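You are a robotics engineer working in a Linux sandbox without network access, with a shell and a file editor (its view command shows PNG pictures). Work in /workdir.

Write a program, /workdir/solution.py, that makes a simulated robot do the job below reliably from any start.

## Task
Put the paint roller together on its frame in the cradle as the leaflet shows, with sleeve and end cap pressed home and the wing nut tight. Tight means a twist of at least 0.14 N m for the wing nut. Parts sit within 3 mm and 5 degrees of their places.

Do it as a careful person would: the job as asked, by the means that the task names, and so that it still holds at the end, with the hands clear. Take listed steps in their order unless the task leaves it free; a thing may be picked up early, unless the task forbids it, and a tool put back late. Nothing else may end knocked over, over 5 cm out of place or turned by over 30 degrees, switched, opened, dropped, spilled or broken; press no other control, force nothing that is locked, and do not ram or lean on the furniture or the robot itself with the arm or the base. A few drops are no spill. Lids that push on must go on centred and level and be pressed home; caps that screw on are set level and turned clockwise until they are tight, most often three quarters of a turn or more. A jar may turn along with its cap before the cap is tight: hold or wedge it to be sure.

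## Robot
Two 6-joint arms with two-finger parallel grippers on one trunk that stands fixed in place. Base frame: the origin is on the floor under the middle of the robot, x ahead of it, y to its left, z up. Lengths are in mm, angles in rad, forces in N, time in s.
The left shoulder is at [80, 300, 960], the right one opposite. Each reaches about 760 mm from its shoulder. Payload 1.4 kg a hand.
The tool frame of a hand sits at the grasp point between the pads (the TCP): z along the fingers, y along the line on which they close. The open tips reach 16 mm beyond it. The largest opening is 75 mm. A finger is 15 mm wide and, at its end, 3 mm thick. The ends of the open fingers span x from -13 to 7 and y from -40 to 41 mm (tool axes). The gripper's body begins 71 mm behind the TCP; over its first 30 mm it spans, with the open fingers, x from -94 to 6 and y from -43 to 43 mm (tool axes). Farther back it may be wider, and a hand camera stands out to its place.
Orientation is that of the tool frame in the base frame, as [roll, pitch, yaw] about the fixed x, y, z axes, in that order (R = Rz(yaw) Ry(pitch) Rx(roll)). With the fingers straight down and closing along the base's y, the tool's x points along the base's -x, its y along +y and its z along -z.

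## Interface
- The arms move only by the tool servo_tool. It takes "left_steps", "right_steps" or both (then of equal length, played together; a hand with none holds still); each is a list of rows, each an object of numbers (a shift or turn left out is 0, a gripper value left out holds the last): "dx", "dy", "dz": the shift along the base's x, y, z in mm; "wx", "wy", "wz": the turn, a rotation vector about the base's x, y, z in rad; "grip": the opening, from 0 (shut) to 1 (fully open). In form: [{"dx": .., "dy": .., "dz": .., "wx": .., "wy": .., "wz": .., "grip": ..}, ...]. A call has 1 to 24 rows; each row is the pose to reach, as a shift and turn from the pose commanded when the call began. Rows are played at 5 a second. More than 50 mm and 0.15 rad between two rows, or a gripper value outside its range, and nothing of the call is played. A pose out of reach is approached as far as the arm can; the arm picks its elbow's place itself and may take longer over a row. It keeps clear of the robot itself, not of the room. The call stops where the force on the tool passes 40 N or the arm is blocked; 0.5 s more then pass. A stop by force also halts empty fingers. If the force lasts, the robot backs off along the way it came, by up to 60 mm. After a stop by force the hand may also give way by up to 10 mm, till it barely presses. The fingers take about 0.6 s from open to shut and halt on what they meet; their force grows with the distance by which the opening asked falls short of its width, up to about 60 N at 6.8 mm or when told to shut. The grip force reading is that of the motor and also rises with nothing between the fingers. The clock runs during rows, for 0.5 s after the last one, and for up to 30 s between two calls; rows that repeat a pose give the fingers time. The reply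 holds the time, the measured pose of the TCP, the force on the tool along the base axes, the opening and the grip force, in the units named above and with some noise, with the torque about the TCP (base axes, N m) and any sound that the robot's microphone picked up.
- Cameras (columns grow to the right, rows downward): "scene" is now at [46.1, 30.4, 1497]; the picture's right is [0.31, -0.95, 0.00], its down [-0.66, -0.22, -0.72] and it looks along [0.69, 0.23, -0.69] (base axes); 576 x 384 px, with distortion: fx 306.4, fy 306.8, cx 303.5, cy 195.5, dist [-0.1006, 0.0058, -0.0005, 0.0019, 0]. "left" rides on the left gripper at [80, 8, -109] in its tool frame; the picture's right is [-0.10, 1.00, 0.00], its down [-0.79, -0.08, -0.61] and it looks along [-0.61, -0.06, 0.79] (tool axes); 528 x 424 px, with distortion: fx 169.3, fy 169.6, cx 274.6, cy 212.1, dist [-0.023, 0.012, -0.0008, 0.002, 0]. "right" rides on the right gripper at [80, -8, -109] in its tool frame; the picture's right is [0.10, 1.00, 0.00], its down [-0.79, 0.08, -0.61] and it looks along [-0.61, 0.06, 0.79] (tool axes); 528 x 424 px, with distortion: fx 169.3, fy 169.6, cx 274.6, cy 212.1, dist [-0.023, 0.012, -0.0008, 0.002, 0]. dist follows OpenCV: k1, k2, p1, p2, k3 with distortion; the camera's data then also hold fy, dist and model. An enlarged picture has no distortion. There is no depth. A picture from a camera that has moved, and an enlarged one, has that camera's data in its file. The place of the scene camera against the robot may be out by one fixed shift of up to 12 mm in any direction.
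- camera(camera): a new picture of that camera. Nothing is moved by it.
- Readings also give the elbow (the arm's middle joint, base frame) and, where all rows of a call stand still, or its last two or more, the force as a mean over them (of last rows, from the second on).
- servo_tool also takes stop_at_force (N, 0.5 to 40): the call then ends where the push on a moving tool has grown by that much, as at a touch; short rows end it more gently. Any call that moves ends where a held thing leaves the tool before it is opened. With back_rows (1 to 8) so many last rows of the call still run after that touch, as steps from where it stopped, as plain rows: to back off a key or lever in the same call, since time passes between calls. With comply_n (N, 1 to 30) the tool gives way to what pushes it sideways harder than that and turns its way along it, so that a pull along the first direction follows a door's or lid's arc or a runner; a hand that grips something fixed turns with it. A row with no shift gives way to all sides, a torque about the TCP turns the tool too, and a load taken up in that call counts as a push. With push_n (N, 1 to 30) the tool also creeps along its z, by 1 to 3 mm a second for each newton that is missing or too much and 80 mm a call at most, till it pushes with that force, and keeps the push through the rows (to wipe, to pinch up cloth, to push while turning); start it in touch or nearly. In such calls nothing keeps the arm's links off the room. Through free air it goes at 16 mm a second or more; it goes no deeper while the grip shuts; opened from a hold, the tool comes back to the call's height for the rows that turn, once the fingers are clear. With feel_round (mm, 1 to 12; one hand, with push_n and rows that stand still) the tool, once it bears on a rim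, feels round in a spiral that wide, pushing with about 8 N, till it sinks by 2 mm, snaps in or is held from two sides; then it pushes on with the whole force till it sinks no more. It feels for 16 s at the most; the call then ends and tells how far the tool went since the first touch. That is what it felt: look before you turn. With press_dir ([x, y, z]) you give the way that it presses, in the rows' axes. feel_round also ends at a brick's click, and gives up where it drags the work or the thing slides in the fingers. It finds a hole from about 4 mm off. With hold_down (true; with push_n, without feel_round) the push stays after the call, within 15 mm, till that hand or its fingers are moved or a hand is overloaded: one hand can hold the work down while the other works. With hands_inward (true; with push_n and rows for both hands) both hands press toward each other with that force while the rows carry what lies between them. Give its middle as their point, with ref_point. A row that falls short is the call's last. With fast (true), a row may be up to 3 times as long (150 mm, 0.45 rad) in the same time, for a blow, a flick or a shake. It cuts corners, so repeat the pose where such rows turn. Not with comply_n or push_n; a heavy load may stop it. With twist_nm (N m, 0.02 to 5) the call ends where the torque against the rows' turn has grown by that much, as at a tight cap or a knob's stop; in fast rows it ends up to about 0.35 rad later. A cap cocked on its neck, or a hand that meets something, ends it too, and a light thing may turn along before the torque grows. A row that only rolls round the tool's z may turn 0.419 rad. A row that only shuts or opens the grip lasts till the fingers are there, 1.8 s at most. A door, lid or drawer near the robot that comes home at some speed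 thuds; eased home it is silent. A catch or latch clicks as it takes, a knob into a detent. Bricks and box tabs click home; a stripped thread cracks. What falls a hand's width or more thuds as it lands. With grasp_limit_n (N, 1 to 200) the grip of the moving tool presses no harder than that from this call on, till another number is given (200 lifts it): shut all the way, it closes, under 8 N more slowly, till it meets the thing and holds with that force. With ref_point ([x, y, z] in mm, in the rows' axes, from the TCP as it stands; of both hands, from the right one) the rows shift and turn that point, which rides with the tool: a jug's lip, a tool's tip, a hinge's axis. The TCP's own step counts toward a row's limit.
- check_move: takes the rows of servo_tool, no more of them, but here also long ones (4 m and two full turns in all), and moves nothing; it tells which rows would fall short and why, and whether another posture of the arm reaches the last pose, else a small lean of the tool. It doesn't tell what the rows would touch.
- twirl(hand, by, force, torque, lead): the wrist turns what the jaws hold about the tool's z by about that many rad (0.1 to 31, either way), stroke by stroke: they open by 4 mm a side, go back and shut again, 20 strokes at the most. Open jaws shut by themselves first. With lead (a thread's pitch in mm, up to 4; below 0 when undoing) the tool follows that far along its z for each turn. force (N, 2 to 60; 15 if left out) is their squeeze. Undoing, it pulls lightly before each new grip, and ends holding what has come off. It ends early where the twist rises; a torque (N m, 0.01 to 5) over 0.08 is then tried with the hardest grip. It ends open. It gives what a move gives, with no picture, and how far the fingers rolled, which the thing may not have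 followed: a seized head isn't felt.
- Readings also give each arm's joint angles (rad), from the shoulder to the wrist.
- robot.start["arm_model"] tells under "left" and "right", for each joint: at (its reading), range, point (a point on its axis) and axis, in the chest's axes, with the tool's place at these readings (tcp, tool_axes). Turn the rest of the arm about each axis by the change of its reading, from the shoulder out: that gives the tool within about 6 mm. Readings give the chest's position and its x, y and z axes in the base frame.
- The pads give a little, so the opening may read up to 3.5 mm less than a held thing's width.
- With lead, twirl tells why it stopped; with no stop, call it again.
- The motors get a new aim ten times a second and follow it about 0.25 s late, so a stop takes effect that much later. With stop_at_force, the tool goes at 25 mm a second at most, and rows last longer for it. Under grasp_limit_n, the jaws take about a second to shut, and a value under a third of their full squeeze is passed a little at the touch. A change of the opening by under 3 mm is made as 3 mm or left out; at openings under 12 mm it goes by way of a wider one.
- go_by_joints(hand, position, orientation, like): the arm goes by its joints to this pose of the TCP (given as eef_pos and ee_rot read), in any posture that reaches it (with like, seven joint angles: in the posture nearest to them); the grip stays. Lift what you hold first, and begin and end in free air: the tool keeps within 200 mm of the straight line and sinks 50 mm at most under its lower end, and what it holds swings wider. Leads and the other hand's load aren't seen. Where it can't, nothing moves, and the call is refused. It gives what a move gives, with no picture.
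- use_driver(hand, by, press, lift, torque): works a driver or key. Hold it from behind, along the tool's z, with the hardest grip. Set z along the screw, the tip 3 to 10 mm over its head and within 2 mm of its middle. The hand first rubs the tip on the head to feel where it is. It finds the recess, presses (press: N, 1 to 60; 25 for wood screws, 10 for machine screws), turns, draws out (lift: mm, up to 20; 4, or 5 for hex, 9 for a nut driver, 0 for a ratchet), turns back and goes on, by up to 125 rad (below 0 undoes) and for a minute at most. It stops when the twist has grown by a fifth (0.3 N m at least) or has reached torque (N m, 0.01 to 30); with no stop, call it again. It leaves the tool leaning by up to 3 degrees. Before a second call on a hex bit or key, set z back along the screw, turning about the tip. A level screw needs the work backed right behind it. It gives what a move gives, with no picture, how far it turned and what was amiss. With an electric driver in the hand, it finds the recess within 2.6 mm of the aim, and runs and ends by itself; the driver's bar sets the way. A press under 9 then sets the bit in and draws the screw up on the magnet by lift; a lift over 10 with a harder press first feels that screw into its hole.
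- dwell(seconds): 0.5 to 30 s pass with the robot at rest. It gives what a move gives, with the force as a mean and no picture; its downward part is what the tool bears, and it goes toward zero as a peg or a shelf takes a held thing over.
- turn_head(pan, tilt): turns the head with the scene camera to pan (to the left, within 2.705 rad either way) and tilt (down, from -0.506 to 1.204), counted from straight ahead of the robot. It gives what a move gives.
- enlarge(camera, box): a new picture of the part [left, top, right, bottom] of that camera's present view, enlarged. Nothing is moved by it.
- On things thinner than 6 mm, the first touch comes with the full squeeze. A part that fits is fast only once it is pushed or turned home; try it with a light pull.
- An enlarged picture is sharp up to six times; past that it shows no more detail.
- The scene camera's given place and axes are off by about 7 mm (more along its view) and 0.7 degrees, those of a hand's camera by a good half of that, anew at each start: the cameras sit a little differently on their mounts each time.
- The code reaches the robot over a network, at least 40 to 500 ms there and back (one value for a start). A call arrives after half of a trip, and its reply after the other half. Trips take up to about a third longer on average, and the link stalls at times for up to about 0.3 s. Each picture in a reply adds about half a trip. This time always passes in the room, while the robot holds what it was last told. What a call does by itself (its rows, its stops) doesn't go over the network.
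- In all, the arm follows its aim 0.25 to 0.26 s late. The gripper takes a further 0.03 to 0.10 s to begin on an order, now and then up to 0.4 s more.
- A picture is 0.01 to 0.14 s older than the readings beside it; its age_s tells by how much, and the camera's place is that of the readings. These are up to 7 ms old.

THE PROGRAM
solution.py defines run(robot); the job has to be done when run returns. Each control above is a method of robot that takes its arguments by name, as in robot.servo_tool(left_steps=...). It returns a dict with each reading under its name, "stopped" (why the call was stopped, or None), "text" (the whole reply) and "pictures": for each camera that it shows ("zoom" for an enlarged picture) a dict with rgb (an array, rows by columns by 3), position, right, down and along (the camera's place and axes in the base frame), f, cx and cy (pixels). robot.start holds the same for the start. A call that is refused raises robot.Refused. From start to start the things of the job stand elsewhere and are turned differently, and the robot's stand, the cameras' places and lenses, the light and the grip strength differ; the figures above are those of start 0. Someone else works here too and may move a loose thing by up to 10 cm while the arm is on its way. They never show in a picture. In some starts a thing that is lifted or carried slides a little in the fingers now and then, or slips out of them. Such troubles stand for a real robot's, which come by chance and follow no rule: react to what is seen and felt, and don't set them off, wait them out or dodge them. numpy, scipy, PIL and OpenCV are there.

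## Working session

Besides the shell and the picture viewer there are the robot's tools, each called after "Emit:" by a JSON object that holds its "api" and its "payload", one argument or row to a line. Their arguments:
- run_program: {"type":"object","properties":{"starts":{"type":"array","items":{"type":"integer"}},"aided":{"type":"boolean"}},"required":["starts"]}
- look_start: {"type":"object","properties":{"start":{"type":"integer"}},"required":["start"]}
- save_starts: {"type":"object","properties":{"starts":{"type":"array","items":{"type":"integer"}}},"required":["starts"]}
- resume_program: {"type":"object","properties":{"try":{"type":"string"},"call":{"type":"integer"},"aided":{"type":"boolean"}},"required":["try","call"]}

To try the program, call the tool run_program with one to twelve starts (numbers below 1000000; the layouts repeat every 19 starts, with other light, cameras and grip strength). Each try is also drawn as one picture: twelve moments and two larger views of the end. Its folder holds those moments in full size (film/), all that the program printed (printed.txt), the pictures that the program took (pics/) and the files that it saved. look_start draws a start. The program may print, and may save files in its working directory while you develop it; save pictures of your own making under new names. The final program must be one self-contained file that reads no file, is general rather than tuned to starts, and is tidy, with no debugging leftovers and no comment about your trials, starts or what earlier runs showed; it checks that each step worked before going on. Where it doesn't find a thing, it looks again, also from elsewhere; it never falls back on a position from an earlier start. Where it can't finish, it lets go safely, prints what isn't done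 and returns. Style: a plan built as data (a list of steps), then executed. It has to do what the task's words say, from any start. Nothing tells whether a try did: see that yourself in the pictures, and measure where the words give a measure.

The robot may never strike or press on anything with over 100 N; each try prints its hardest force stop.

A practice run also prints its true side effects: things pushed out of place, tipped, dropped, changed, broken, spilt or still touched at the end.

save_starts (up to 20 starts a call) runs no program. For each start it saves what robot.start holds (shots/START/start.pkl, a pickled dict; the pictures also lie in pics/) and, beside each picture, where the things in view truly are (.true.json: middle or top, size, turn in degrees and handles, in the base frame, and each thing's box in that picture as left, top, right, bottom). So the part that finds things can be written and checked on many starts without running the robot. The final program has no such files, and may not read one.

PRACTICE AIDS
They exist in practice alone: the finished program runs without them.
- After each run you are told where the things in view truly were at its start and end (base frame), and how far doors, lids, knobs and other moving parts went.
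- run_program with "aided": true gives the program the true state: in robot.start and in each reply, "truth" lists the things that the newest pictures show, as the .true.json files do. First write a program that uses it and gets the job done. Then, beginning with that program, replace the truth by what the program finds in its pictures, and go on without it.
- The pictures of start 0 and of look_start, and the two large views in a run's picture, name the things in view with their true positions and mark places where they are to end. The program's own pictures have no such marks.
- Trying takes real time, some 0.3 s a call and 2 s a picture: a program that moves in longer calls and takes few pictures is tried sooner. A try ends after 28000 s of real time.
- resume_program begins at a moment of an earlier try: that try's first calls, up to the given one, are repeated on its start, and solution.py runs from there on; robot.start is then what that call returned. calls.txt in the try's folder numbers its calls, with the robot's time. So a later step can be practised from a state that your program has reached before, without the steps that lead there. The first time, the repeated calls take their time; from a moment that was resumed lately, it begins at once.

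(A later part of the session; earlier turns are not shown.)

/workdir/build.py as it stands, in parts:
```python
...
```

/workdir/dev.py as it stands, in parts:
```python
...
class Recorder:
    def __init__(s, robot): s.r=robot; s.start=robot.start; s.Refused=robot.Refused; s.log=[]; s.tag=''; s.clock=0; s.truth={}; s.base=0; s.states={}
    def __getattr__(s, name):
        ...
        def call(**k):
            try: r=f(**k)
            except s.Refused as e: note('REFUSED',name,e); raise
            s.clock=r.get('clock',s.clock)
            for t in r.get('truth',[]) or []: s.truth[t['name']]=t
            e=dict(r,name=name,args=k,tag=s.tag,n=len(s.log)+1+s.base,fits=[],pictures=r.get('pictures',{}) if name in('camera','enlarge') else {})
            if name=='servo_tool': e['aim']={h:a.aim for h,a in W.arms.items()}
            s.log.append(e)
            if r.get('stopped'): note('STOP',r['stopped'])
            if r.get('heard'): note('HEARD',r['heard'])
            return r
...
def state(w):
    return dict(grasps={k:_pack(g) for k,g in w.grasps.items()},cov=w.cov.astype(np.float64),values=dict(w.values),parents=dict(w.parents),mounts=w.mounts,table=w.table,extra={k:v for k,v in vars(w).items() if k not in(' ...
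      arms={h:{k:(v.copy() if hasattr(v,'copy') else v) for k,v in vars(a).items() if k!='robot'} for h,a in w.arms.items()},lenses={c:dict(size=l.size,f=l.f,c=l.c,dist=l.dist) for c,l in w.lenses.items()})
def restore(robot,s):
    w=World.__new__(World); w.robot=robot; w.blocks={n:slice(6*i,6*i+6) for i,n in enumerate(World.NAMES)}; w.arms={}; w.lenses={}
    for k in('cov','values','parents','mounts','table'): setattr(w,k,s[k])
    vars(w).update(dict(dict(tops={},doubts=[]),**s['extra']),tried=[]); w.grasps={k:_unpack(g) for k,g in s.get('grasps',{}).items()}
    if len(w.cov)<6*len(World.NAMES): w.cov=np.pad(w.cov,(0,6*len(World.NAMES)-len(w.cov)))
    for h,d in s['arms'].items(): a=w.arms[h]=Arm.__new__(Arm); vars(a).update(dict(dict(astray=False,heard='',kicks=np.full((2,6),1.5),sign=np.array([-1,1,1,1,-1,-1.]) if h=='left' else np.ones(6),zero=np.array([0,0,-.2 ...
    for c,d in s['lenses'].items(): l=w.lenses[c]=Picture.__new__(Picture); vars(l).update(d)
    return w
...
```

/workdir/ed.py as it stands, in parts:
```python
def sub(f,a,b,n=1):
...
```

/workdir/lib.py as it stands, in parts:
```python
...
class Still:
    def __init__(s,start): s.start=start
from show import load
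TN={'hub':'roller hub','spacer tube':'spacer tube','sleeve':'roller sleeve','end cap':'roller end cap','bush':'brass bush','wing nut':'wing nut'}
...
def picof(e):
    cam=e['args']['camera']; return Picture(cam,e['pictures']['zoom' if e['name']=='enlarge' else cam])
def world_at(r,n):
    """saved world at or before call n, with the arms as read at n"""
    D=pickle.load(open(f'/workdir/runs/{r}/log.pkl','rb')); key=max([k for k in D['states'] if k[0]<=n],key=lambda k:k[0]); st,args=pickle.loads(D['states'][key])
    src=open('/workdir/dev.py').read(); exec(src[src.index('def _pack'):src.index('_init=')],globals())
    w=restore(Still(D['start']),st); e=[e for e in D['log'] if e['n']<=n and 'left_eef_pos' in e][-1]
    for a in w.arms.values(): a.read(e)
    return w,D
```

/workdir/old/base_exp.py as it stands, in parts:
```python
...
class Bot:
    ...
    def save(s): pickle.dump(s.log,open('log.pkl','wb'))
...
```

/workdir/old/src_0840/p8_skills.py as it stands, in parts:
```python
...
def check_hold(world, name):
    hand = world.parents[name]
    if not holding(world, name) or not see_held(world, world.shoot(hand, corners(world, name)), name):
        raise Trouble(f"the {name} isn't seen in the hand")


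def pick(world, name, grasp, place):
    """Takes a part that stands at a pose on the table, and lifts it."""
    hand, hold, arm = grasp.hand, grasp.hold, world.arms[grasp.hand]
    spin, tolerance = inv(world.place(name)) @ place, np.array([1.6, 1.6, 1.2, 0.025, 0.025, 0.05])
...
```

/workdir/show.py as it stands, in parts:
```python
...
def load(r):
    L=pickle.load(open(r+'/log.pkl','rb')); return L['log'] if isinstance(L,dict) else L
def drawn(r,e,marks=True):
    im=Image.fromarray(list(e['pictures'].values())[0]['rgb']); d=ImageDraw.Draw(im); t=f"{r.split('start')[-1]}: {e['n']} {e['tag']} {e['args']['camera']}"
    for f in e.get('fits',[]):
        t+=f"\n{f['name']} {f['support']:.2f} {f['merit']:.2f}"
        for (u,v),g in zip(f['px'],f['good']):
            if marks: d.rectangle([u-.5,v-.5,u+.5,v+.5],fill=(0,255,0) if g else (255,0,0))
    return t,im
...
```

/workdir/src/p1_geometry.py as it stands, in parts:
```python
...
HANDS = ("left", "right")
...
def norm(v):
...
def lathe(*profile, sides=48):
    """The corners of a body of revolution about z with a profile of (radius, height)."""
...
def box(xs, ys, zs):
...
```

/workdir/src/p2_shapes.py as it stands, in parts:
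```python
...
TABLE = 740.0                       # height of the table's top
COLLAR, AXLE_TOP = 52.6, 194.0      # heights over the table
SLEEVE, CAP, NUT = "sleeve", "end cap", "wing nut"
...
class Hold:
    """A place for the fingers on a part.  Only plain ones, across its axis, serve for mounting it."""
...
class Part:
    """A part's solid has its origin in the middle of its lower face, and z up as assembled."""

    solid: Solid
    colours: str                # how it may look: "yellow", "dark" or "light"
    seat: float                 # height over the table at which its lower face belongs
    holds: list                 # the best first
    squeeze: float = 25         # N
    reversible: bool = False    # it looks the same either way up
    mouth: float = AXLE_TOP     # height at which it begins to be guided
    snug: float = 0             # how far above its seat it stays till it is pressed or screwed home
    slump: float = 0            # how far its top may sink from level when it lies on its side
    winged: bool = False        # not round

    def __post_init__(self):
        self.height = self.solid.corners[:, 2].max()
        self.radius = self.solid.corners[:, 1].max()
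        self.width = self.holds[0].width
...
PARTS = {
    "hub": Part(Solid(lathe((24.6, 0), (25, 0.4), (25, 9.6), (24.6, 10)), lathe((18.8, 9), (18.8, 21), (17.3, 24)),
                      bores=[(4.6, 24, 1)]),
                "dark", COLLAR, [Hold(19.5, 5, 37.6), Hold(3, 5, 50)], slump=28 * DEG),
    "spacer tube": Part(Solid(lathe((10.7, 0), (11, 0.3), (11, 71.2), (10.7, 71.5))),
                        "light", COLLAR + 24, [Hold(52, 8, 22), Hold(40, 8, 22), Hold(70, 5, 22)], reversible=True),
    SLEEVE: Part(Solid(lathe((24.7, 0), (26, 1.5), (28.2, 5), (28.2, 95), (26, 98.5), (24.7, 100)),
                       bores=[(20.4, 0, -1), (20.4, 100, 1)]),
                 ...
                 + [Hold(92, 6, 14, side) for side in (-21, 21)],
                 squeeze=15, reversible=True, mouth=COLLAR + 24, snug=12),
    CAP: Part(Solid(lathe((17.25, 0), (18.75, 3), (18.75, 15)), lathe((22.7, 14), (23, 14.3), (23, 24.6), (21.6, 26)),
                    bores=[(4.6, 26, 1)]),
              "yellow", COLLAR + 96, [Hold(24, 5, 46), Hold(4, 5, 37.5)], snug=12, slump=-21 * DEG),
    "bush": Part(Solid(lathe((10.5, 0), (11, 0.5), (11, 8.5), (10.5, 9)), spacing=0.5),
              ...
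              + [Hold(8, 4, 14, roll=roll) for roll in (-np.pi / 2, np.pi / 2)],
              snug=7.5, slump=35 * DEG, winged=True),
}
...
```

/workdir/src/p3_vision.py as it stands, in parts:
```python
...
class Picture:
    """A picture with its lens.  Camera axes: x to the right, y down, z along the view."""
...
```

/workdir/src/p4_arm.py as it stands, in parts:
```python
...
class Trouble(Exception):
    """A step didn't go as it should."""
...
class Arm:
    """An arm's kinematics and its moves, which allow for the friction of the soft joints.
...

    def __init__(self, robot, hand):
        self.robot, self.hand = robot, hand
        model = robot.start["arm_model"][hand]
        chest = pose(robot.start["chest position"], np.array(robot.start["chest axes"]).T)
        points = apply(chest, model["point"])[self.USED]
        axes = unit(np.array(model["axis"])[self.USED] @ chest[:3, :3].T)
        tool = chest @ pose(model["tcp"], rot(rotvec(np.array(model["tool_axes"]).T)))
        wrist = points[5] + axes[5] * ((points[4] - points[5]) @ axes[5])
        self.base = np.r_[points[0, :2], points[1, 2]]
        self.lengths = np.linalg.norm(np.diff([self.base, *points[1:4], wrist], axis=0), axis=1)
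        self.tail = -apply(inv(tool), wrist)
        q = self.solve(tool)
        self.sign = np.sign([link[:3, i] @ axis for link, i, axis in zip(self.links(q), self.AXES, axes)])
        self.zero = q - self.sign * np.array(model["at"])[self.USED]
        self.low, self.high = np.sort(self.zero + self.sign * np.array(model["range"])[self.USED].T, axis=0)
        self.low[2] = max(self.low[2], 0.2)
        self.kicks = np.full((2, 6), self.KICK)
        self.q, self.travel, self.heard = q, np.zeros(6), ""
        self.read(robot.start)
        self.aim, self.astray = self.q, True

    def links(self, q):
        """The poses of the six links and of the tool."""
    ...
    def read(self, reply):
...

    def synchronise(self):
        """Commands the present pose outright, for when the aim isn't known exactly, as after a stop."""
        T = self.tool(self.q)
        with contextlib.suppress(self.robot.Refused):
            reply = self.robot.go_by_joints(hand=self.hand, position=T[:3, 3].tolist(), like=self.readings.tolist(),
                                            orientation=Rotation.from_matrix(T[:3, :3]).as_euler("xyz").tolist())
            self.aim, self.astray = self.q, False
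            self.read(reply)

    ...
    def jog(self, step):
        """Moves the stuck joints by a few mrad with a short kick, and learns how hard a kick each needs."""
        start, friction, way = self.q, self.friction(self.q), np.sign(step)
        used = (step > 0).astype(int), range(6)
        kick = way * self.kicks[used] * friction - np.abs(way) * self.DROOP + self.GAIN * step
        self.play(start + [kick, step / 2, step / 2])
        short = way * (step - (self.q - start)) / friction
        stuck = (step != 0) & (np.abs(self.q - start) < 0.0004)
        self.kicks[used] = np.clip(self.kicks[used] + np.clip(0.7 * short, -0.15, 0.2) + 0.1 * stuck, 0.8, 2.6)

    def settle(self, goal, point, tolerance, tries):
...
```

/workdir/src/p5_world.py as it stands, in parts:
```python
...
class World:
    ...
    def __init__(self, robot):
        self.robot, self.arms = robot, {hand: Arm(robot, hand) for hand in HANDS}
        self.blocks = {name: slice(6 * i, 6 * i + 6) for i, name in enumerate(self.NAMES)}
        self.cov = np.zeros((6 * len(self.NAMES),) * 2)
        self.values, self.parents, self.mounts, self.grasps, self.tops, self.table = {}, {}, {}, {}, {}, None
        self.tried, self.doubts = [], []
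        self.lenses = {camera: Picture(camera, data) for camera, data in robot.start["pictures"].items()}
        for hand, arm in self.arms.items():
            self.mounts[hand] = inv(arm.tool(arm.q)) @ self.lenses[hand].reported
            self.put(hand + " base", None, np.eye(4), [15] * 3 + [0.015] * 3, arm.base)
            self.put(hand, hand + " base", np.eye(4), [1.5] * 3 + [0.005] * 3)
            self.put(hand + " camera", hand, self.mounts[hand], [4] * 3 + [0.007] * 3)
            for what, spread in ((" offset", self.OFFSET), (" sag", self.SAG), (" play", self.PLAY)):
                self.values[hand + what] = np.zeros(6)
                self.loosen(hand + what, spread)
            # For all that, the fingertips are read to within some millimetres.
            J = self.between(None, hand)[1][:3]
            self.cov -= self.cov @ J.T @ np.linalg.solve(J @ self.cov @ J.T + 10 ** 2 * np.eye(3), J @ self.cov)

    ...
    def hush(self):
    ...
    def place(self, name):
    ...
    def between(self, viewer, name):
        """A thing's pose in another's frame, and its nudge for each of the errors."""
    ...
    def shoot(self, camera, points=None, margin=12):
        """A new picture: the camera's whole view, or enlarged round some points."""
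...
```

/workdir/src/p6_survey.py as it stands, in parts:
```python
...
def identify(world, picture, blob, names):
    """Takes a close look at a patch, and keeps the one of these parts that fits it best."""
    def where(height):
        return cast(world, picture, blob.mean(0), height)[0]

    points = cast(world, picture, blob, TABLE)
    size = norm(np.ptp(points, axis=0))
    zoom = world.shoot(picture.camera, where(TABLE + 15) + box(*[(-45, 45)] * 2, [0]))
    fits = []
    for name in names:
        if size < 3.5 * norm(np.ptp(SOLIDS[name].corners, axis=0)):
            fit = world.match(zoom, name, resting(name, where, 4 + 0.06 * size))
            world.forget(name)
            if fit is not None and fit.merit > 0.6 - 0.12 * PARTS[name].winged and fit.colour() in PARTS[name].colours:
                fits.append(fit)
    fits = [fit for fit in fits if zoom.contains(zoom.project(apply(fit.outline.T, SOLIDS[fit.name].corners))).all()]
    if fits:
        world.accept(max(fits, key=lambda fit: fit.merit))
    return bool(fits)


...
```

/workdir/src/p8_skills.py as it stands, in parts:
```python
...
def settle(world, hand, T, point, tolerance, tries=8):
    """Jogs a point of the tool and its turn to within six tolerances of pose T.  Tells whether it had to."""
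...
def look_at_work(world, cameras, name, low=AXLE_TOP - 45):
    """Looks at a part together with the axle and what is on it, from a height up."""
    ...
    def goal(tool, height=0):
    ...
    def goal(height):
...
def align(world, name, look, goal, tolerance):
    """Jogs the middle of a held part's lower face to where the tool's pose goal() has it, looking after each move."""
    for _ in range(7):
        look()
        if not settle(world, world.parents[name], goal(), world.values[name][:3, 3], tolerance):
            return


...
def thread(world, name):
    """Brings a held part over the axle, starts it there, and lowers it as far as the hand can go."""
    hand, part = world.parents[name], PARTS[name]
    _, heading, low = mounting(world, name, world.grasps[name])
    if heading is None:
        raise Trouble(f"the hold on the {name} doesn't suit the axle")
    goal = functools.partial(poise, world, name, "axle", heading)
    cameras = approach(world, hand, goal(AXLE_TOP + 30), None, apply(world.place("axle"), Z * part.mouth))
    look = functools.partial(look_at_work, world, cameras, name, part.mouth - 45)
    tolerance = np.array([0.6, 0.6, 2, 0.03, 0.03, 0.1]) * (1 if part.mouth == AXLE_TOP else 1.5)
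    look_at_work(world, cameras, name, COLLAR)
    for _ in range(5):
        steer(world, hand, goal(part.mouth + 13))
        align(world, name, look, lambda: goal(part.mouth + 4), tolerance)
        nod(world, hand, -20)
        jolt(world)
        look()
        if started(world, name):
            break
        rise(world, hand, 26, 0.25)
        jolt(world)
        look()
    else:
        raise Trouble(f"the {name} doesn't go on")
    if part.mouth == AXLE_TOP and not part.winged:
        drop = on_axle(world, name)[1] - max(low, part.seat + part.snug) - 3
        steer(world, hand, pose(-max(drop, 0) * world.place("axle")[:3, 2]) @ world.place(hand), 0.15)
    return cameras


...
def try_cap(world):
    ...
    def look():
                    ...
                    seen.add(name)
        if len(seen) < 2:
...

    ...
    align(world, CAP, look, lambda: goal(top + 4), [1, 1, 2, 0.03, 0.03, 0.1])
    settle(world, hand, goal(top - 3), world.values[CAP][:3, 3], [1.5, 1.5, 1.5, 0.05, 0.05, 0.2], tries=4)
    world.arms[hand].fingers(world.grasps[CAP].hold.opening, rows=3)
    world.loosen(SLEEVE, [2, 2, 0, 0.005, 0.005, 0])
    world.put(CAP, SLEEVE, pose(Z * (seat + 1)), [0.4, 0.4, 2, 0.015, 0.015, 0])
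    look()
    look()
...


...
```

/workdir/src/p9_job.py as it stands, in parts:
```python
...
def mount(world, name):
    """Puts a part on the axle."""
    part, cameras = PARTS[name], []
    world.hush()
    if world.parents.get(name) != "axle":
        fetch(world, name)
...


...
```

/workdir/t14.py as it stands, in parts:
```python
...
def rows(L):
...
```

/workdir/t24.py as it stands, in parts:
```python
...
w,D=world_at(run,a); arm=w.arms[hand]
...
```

View /workdir/v/m1.png

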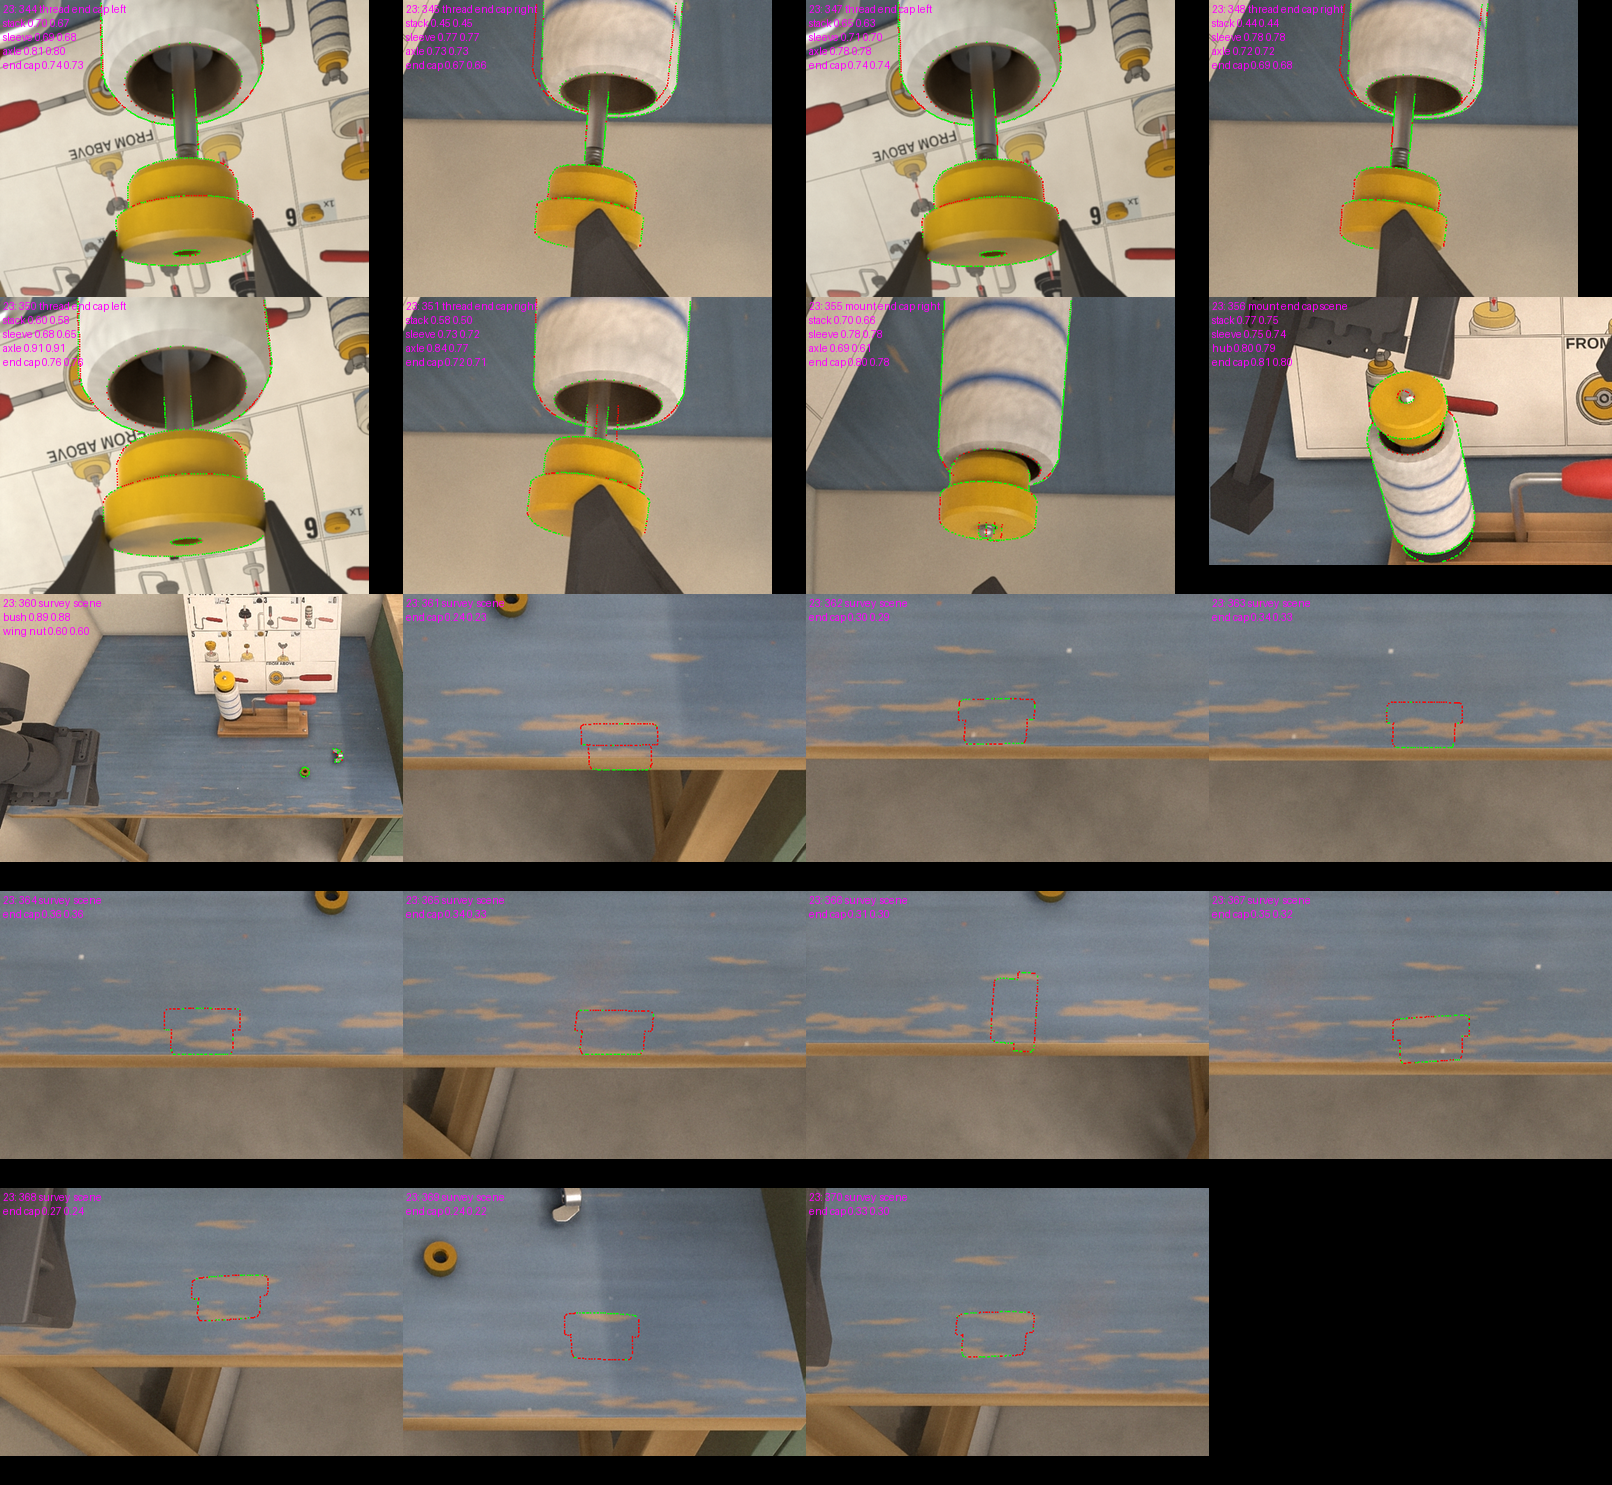

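```bash
cd /workdir; cat > e50.py <<'E'
from ed import *
sub('p4','''    def __init__(self, robot, hand):
        self.robot, self.hand = robot, hand
''','''    def __init__(self, robot, hand, both):
        self.robot, self.hand, self.both = robot, hand, both
''')
sub('p4','''        self.aim, self.astray = self.q, True

    def links''','''        self.lose_aim()

    def links''')
sub('p4','''    def synchronise(self):
        """Commands the present pose outright, for when the aim isn't known exactly, as after a stop."""
''','''    def lose_aim(self):
        """Takes note that the pose last commanded isn't known exactly.  A stop of either arm does that to both."""
        self.aim, self.astray = self.q, True

    def synchronise(self):
        """Commands the present pose outright, so that the aim is known."""
''')
sub('p4','''                self.aim, self.astray = self.q, True
                raise Stopped''','''                for arm in self.both.values():
                    arm.read(reply)
                    arm.lose_aim()
                raise Stopped''')
sub('p4','''        short = way * (step - (self.q - start)) / friction
        stuck = (step != 0) & (np.abs(self.q - start) < 0.0004)
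        self.kicks[used] = np.clip(self.kicks[used] + np.clip(0.7 * short, -0.15, 0.2) + 0.1 * stuck, 0.8, 2.6)
''','''        moved = self.q - start
        short, stuck = way * (step - moved) / friction, (step != 0) & (np.abs(moved) < 0.0004)
        self.kicks[used] = np.clip(self.kicks[used] + np.clip(0.7 * short, -0.15, 0.2) + 0.1 * stuck, 0.8, 2.6)
        if np.where(way, -way * moved, np.abs(moved)).max() > 0.008:
            self.lose_aim()
''')
sub('p5','''        self.robot, self.arms = robot, {hand: Arm(robot, hand) for hand in HANDS}
''','''        self.robot, self.arms = robot, {}
        self.arms.update({hand: Arm(robot, hand, self.arms) for hand in HANDS})
''')
sub('p9','''    part, cameras = PARTS[name], []
    world.hush()
''','''    part, cameras = PARTS[name], []
''')
sub('p8','''    look_at_work(world, cameras, name, COLLAR)
''','''    look_at_work(world, cameras, name, COLLAR)
    world.hush()
''')
sub('p8','''    for _ in range(7):
        look()
        if not settle(world, world.parents[name], goal(), world.values[name][:3, 3], tolerance):
            return
''','''    hand = world.parents[name]
    for _ in range(7):
        look()
        if not settle(world, hand, goal(), world.values[name][:3, 3], tolerance):
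            break
    if norm(((goal() - world.place(hand)) @ world.values[name])[:2, 3]) > 3:
        raise Trouble(f"the {name} doesn't come into line")
''')
sub('p8','''[1.5, 1.5, 1.5, 0.05, 0.05, 0.2], tries=4)
''','''[1.5, 1.5, 1.5, 0.05, 0.05, 0.2], tries=4)
    foot = world.between(SLEEVE, CAP)[0][:3, 3]
    if norm(foot[:2]) > 5 or foot[2] > top + 5:
        raise Trouble(f"the {CAP} isn't in the {SLEEVE}'s mouth")
''')
sub('p2','[Hold(24, 5, 46), Hold(4, 5, 37.5)], snug=12','[Hold(24, 5, 46), Hold(4, 5, 37.5)], snug=14')
sub('dev.py',"for k,v in vars(a).items() if k!='robot'}","for k,v in vars(a).items() if k not in('robot','both')}")
sub('dev.py',"**d),robot=robot)","**d),robot=robot,both=w.arms)")
sub('dev.py',"            s.log.append(e)\n","""            s.log.append(e); e['pictures']={c:dict(p) for c,p in e['pictures'].items()}
            for old in [x for x in s.log if x['pictures']][-16:-14]:
                if old['n']>12:
                    for p in old['pictures'].values(): p['rgb']=None
""")
sub('lib.py',"    cam=e['args']['camera']; return Picture(cam,e['pictures']['zoom' if e['name']=='enlarge' else cam])","    cam=e['args']['camera']; return Picture(cam,dict(e['pictures']['zoom' if e['name']=='enlarge' else cam],rgb=rgb_of(e)))")
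sub('lib.py',"from show import load","from show import load,rgb_of")
sub('show.py',"""    L=pickle.load(open(r+'/log.pkl','rb')); return L['log'] if isinstance(L,dict) else L
""","""    L=pickle.load(open(r+'/log.pkl','rb')); L=L['log'] if isinstance(L,dict) else L
    for e in L: e['run']=r
    return L
def rgb_of(e):
    import numpy as np
    p=list(e['pictures'].values())[0]['rgb']
    return p if p is not None else np.array(Image.open(glob.glob(f"{e['run']}/pics/{e['n']:03d}_*.png")[0]).convert('RGB'))
""")
sub('show.py',"Image.fromarray(list(e['pictures'].values())[0]['rgb'])","Image.fromarray(rgb_of(e))")
sub('lib.py',"    w=restore(Still(D['start']),st)","    for e in D['log']: e['run']=f'/workdir/runs/{r}'\n    w=restore(Still(D['start']),st)")
E
python3 e50.py; cat t24.py; grep -n "supposing\|cov.copy" src/* | head
```

```text
from lib import *
run,a,b,hand=sys.argv[1],int(sys.argv[2]),int(sys.argv[3]),sys.argv[4]
w,D=world_at(run,a); arm=w.arms[hand]
def Q(e): arm.read(e); return arm.q.copy()
prev=None; paim=None
for e in D['log']:
    if 'left_eef_pos' not in e: continue
    if e['n']>b: break
    q=Q(e)
    if e['n']>=a and e['name']=='servo_tool' and hand+'_steps' in e['args']:
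        rows=e['args'][hand+'_steps']; S=arm.tool(paim)
        A=[arm.solve(pose(S[:3,3]+[r['dx'],r['dy'],r['dz']],rot([r['wx'],r['wy'],r['wz']])@S[:3,:3])) for r in rows]
        print(e['n'],len(rows),'kick',((A[0]-prev)*1e3).round(0),'end',((A[-1]-prev)*1e3).round(1),'moved',((q-prev)*1e3).round(1))
    prev=q
    if e['name']=='servo_tool': paim=e['aim'][hand]
print(q/DEG)
src/p5_world.py:59:    def supposing(self):
src/p5_world.py:61:        before = self.cov.copy(), dict(self.values), dict(self.parents)
src/p5_world.py:215:        with self.supposing():
src/p7_planning.py:178:            with world.supposing():
src/p8_skills.py:116:        before = world.cov.copy()
src/p9_job.py:73:            with world.supposing():
```

```bash
cd /workdir; cat > t43.py <<'E'
from lib import *
for run in sys.argv[1:]:
    w,D=world_at(run,30); out=[]; prev={}
    for e in D['log']:
        if 'left_eef_pos' not in e: continue
        qs={}
        for h,a in w.arms.items(): a.read(e); qs[h]=a.q.copy()
        if e['name']=='servo_tool':
            h='left' if 'left_steps' in e['args'] else 'right'; rows=e['args'][h+'_steps']
            if len(rows)==3 and 'grip' not in rows[0] and rows[1]==rows[2] and rows[0]!=rows[1]:
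                step=2*(e['aim'][h]-prev[h]); way=np.sign(step)*(np.abs(step)>6e-4); m=qs[h]-prev[h]
                out.append((np.where(way,-way*m,np.abs(m)).max(),e['n']))
        prev=qs
    o=np.array(out); print(run,len(o),np.percentile(o[:,0]*1e3,[50,90,99,100]),o[o[:,0]>.008,1]); del D
E
python3 t43.py 046_start23 046_start25 046_start31 046_start20 046_start24
```

```text
046_start23 136 [ 1.04  3.35 10.86 13.26] [297. 300. 442. 443.]
046_start25 121 [0.94 2.03 4.31 5.97] []
046_start31 124 [ 1.14  3.72 11.68 12.44] [396. 401. 405.]
046_start20 164 [ 3.07 29.77 77.28 99.2 ] [ 68.  94.  96.  97. 102. 151. 152. 160. 168. 251. 275. 276. 280. 281. 282. 287. 292. 296. 297. 298. 299. 300. 301. 302. 307. 315. 316. 317. 318. 325. 327. 328. 329.
 330. 331. 332. 335. 336. 337. 340. 341. 342. 343. 344. 345. 346.]
046_start24 557 [  3.25  37.65  91.13 118.01] [ 151.  210.  215.  243.  244.  245.  246.  255.  256.  257.  258.  259.  262.  279.  452.  458.  463.  506.  508.  509.  510.  514.  516.  517.  518.  520.  523.  524.
  525.  526.  527.  528.  529.  530.  533.  534.  535.  538.  539.  540.  543.  544.  545.  546.  547.  548.  549.  550.  553.  554.  555.  556.  557.  558.  559.  560.
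  563.  565.  566.  567.  568.  569.  570.  624.  626.  627.  628.  638.  651.  655.  658.  661.  662.  663.  664.  669.  675.  688.  690.  692.  696.  697.  698.  699.
  702.  706.  707.  709.  710.  711.  712.  715.  716.  717.  719.  720.  721.  722.  726.  729.  731.  736.  737.  738.  739.  740.  741.  742.  745.  747.  749.  751.
  777.  842.  843.  844.  849.  851.  853.  854.  855.  856.  859.  860.  861.  865.  866.  896.  917.  918.  919.  920.  921.  922.  923.  926.  928.  929.  930.  931.
  932.  933.  936.  938.  939.  941.  942.  947.  950.  951.  952.  956.  957.  958.  960.  961.  962.  966.  969.  970.  973.  976.  977.  979.  981.  982.  983. 1046.
 1047. 1049. 1050. 1051. 1052. 1056. 1057. 1058. 1059. 1060. 1061. 1073. 1078. 1172. 1175.]
```

```bash
cd /workdir; sed -i 's/> 0.008:/> 0.01:/' src/p4_arm.py; time python3 t41.py
```

```text
hub true 49 [0.72 0.76 0.8  0.84] [(np.float64(0.72), '046_23', 29), (np.float64(0.72), '046_31', 57), (np.float64(0.76), '046_31', 55), (np.float64(0.77), '044_31', 30)]
    false 44 [(np.float64(0.63), '046_37', 24), (np.float64(0.58), '046_24', 22), (np.float64(0.55), '046_25', 24), (np.float64(0.55), '044_24', 22), (np.float64(0.49), '046_26', 22), (np.float64(0.49), '044_28', 23), (np.float64(0.48), '046_37', 25), (np.float64(0.48), '046_36', 25)]
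spacer tube true 77 [0.48 0.57 0.66 0.71] [(np.float64(0.33), '044_33', 97), (np.float64(0.53), '044_33', 80), (np.float64(0.56), '046_37', 82), (np.float64(0.57), '044_33', 34)]
    false 119 [(np.float64(0.85), '044_33', 105), (np.float64(0.54), '046_33', 28), (np.float64(0.53), '046_37', 24), (np.float64(0.53), '046_26', 22), (np.float64(0.52), '044_33', 112), (np.float64(0.51), '046_25', 24), (np.float64(0.51), '044_33', 118), (np.float64(0.51), '044_21', 27)]
sleeve true 264 [0.6  0.69 0.8  0.85] [(np.float64(0.1), '044_24', 184), (np.float64(0.33), '044_24', 183), (np.float64(0.6), '044_28', 160), (np.float64(0.6), '046_24', 200)]
    false 79 [(np.float64(0.56), '044_22', 207), (np.float64(0.53), '044_22', 281), (np.float64(0.49), '044_22', 196), (np.float64(0.46), '044_22', 225), (np.float64(0.43), '044_22', 236), (np.float64(0.42), '044_22', 311), (np.float64(0.42), '044_22', 269), (np.float64(0.42), '044_22', 181)]
end cap true 273 [0.71 0.78 0.81 0.85] [(np.float64(0.58), '046_35', 314), (np.float64(0.6), '046_35', 244), (np.float64(0.66), '046_35', 218), (np.float64(0.73), '044_20', 253)]
    false 246 [(np.float64(0.62), '046_37', 24), (np.float64(0.61), '046_20', 481), (np.float64(0.6), '046_20', 413), (np.float64(0.59), '046_20', 616), (np.float64(0.59), '046_20', 549), (np.float64(0.57), '046_25', 24), (np.float64(0.56), '046_20', 758), (np.float64(0.56), '046_20', 684)]
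bush true 289 [0.75 0.79 0.84 0.87] [(np.float64(0.71), '046_31', 218), (np.float64(0.74), '044_28', 161), (np.float64(0.74), '044_28', 227), (np.float64(0.75), '044_28', 83)]
    false 67 [(np.float64(0.58), '044_19', 25), (np.float64(0.55), '046_26', 25), (np.float64(0.55), '046_25', 27), (np.float64(0.54), '044_28', 25), (np.float64(0.51), '044_32', 24), (np.float64(0.48), '046_32', 25), (np.float64(0.48), '046_20', 30), (np.float64(0.47), '046_37', 26)]
wing nut true 342 [0.53 0.56 0.62 0.71] [(np.float64(0.5), '046_35', 81), (np.float64(0.52), '044_34', 256), (np.float64(0.52), '044_34', 429), (np.float64(0.53), '044_19', 188)]
    false 240 [(np.float64(0.58), '044_34', 892), (np.float64(0.57), '044_34', 977), (np.float64(0.57), '044_34', 939), (np.float64(0.54), '044_34', 900), (np.float64(0.5), '044_34', 886), (np.float64(0.49), '044_34', 965), (np.float64(0.44), '046_26', 24), (np.float64(0.43), '044_29', 26)]
real	0m7.754s
user	0m6.598s
sys	0m1.336s
```

```bash
cd /workdir; python3 t38.py; python3 show.py 'runs/044_start22' '207,281,196' v/m2.png 3 0.8; python3 -c "
from PIL import Image
a=Image.open('v/m1.png');b=Image.open('v/m2.png');W=Image.new('RGB',(max(a.width,b.width),a.height+b.height));W.paste(a,(0,0));W.paste(b,(0,a.height));W.save('v/m1.png')"
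```

```text
0 1846 [481.66 260.5 ] [[ 450.68 -161.83  790.  ]] 141.12632626987576
1 713 [224.42 257.78] [[453.69 257.27 790.  ]] 80.01308187491922
2 172 [393.47 245.8 ] [[477.99 -18.03 790.  ]] 37.383168200932005
3 174 [343.39 264.76] [[441.68  63.27 790.  ]] 46.306474617744335
4 351 [467.81 306.75] [[ 369.35 -130.96  790.  ]] 87.06037871700538
0.6693141242526256 0.6818581415663688 light [-5.94  3.06  0.14 -0.01  0.   -0.  ]
```

View /workdir/v/m1.png

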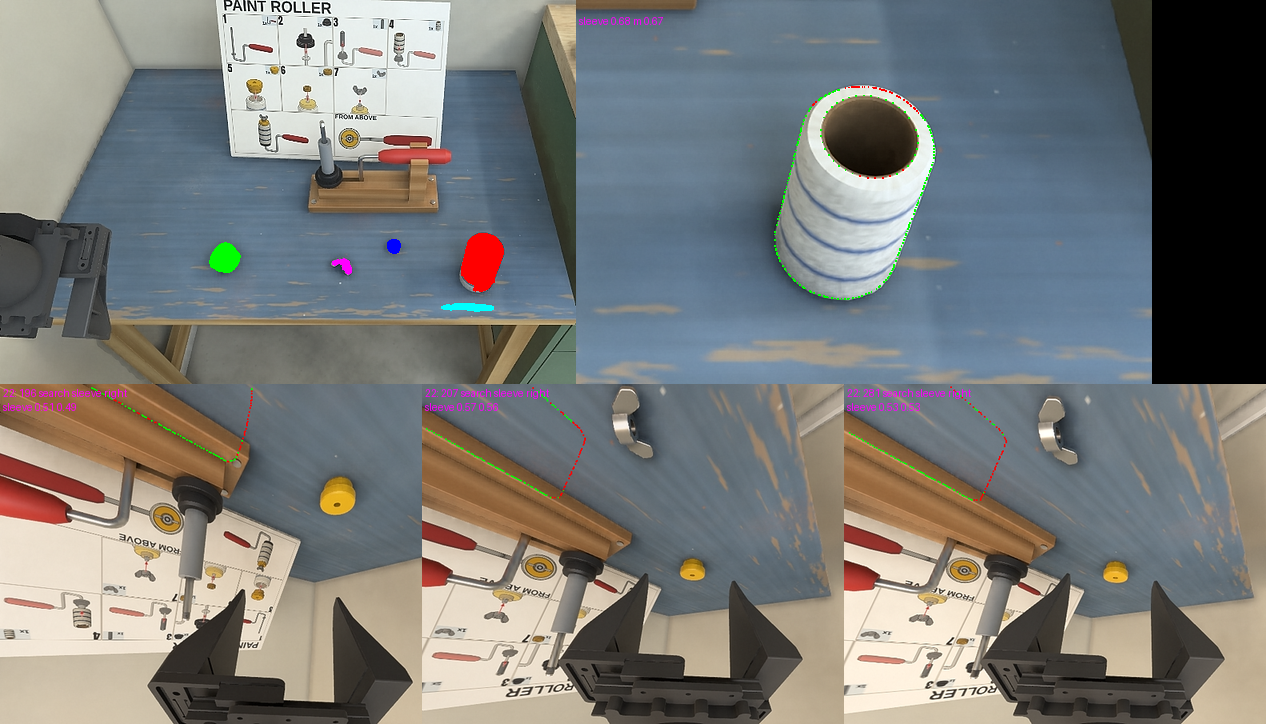

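```bash
cd /workdir; cat > e51.py <<'E'
from ed import *
sub('p2','lathe((24.7, 0), (26, 1.5), (28.2, 5), (28.2, 95), (26, 98.5), (24.7, 100))','lathe((24.7, 0), (26.3, 1.5), (28.2, 5), (28.2, 95), (26.3, 98.5), (24.7, 100))')
sub('p2','''    squeeze: float = 25         # N
''','''    squeeze: float = 25         # N
    likeness: float = 0.6       # the least merit of a fit by which it is recognised
''')
sub('p2','Hold(70, 5, 22)], reversible=True),','Hold(70, 5, 22)],\n                        likeness=0.55, reversible=True),')
sub('p2','squeeze=15, reversible=True,','squeeze=15, likeness=0.5, reversible=True,')
sub('p2','snug=7.5, slump','likeness=0.48, snug=7.5, slump')
sub('p6','''    zoom = world.shoot(picture.camera, where(TABLE + 15) + box(*[(-45, 45)] * 2, [0]))
''','''    around = where(TABLE + 15) + box((-45, 45), (-45, 45), [0])
    zoom = world.shoot(picture.camera, np.vstack([around, points + 0.4 * (points - points.mean(0))]))
''')
sub('p6','fit.merit > 0.6 - 0.12 * PARTS[name].winged and','fit.merit > PARTS[name].likeness and')
E
python3 e51.py; python3 t38.py; python3 build.py dev; cp -r src old/src_1100
```

```text
0 1846 [481.66 260.5 ] [[ 450.68 -161.83  790.  ]] 141.12632626987576
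1 713 [224.42 257.78] [[453.69 257.27 790.  ]] 80.01308187491922
2 172 [393.47 245.8 ] [[477.99 -18.03 790.  ]] 37.383168200932005
3 174 [343.39 264.76] [[441.68  63.27 790.  ]] 46.306474617744335
4 351 [467.81 306.75] [[ 369.35 -130.96  790.  ]] 87.06037871700538
0.7028551798464073 0.7164923261030671 light [-5.96  3.05  0.17 -0.01  0.   -0.  ]
2241 lines
```

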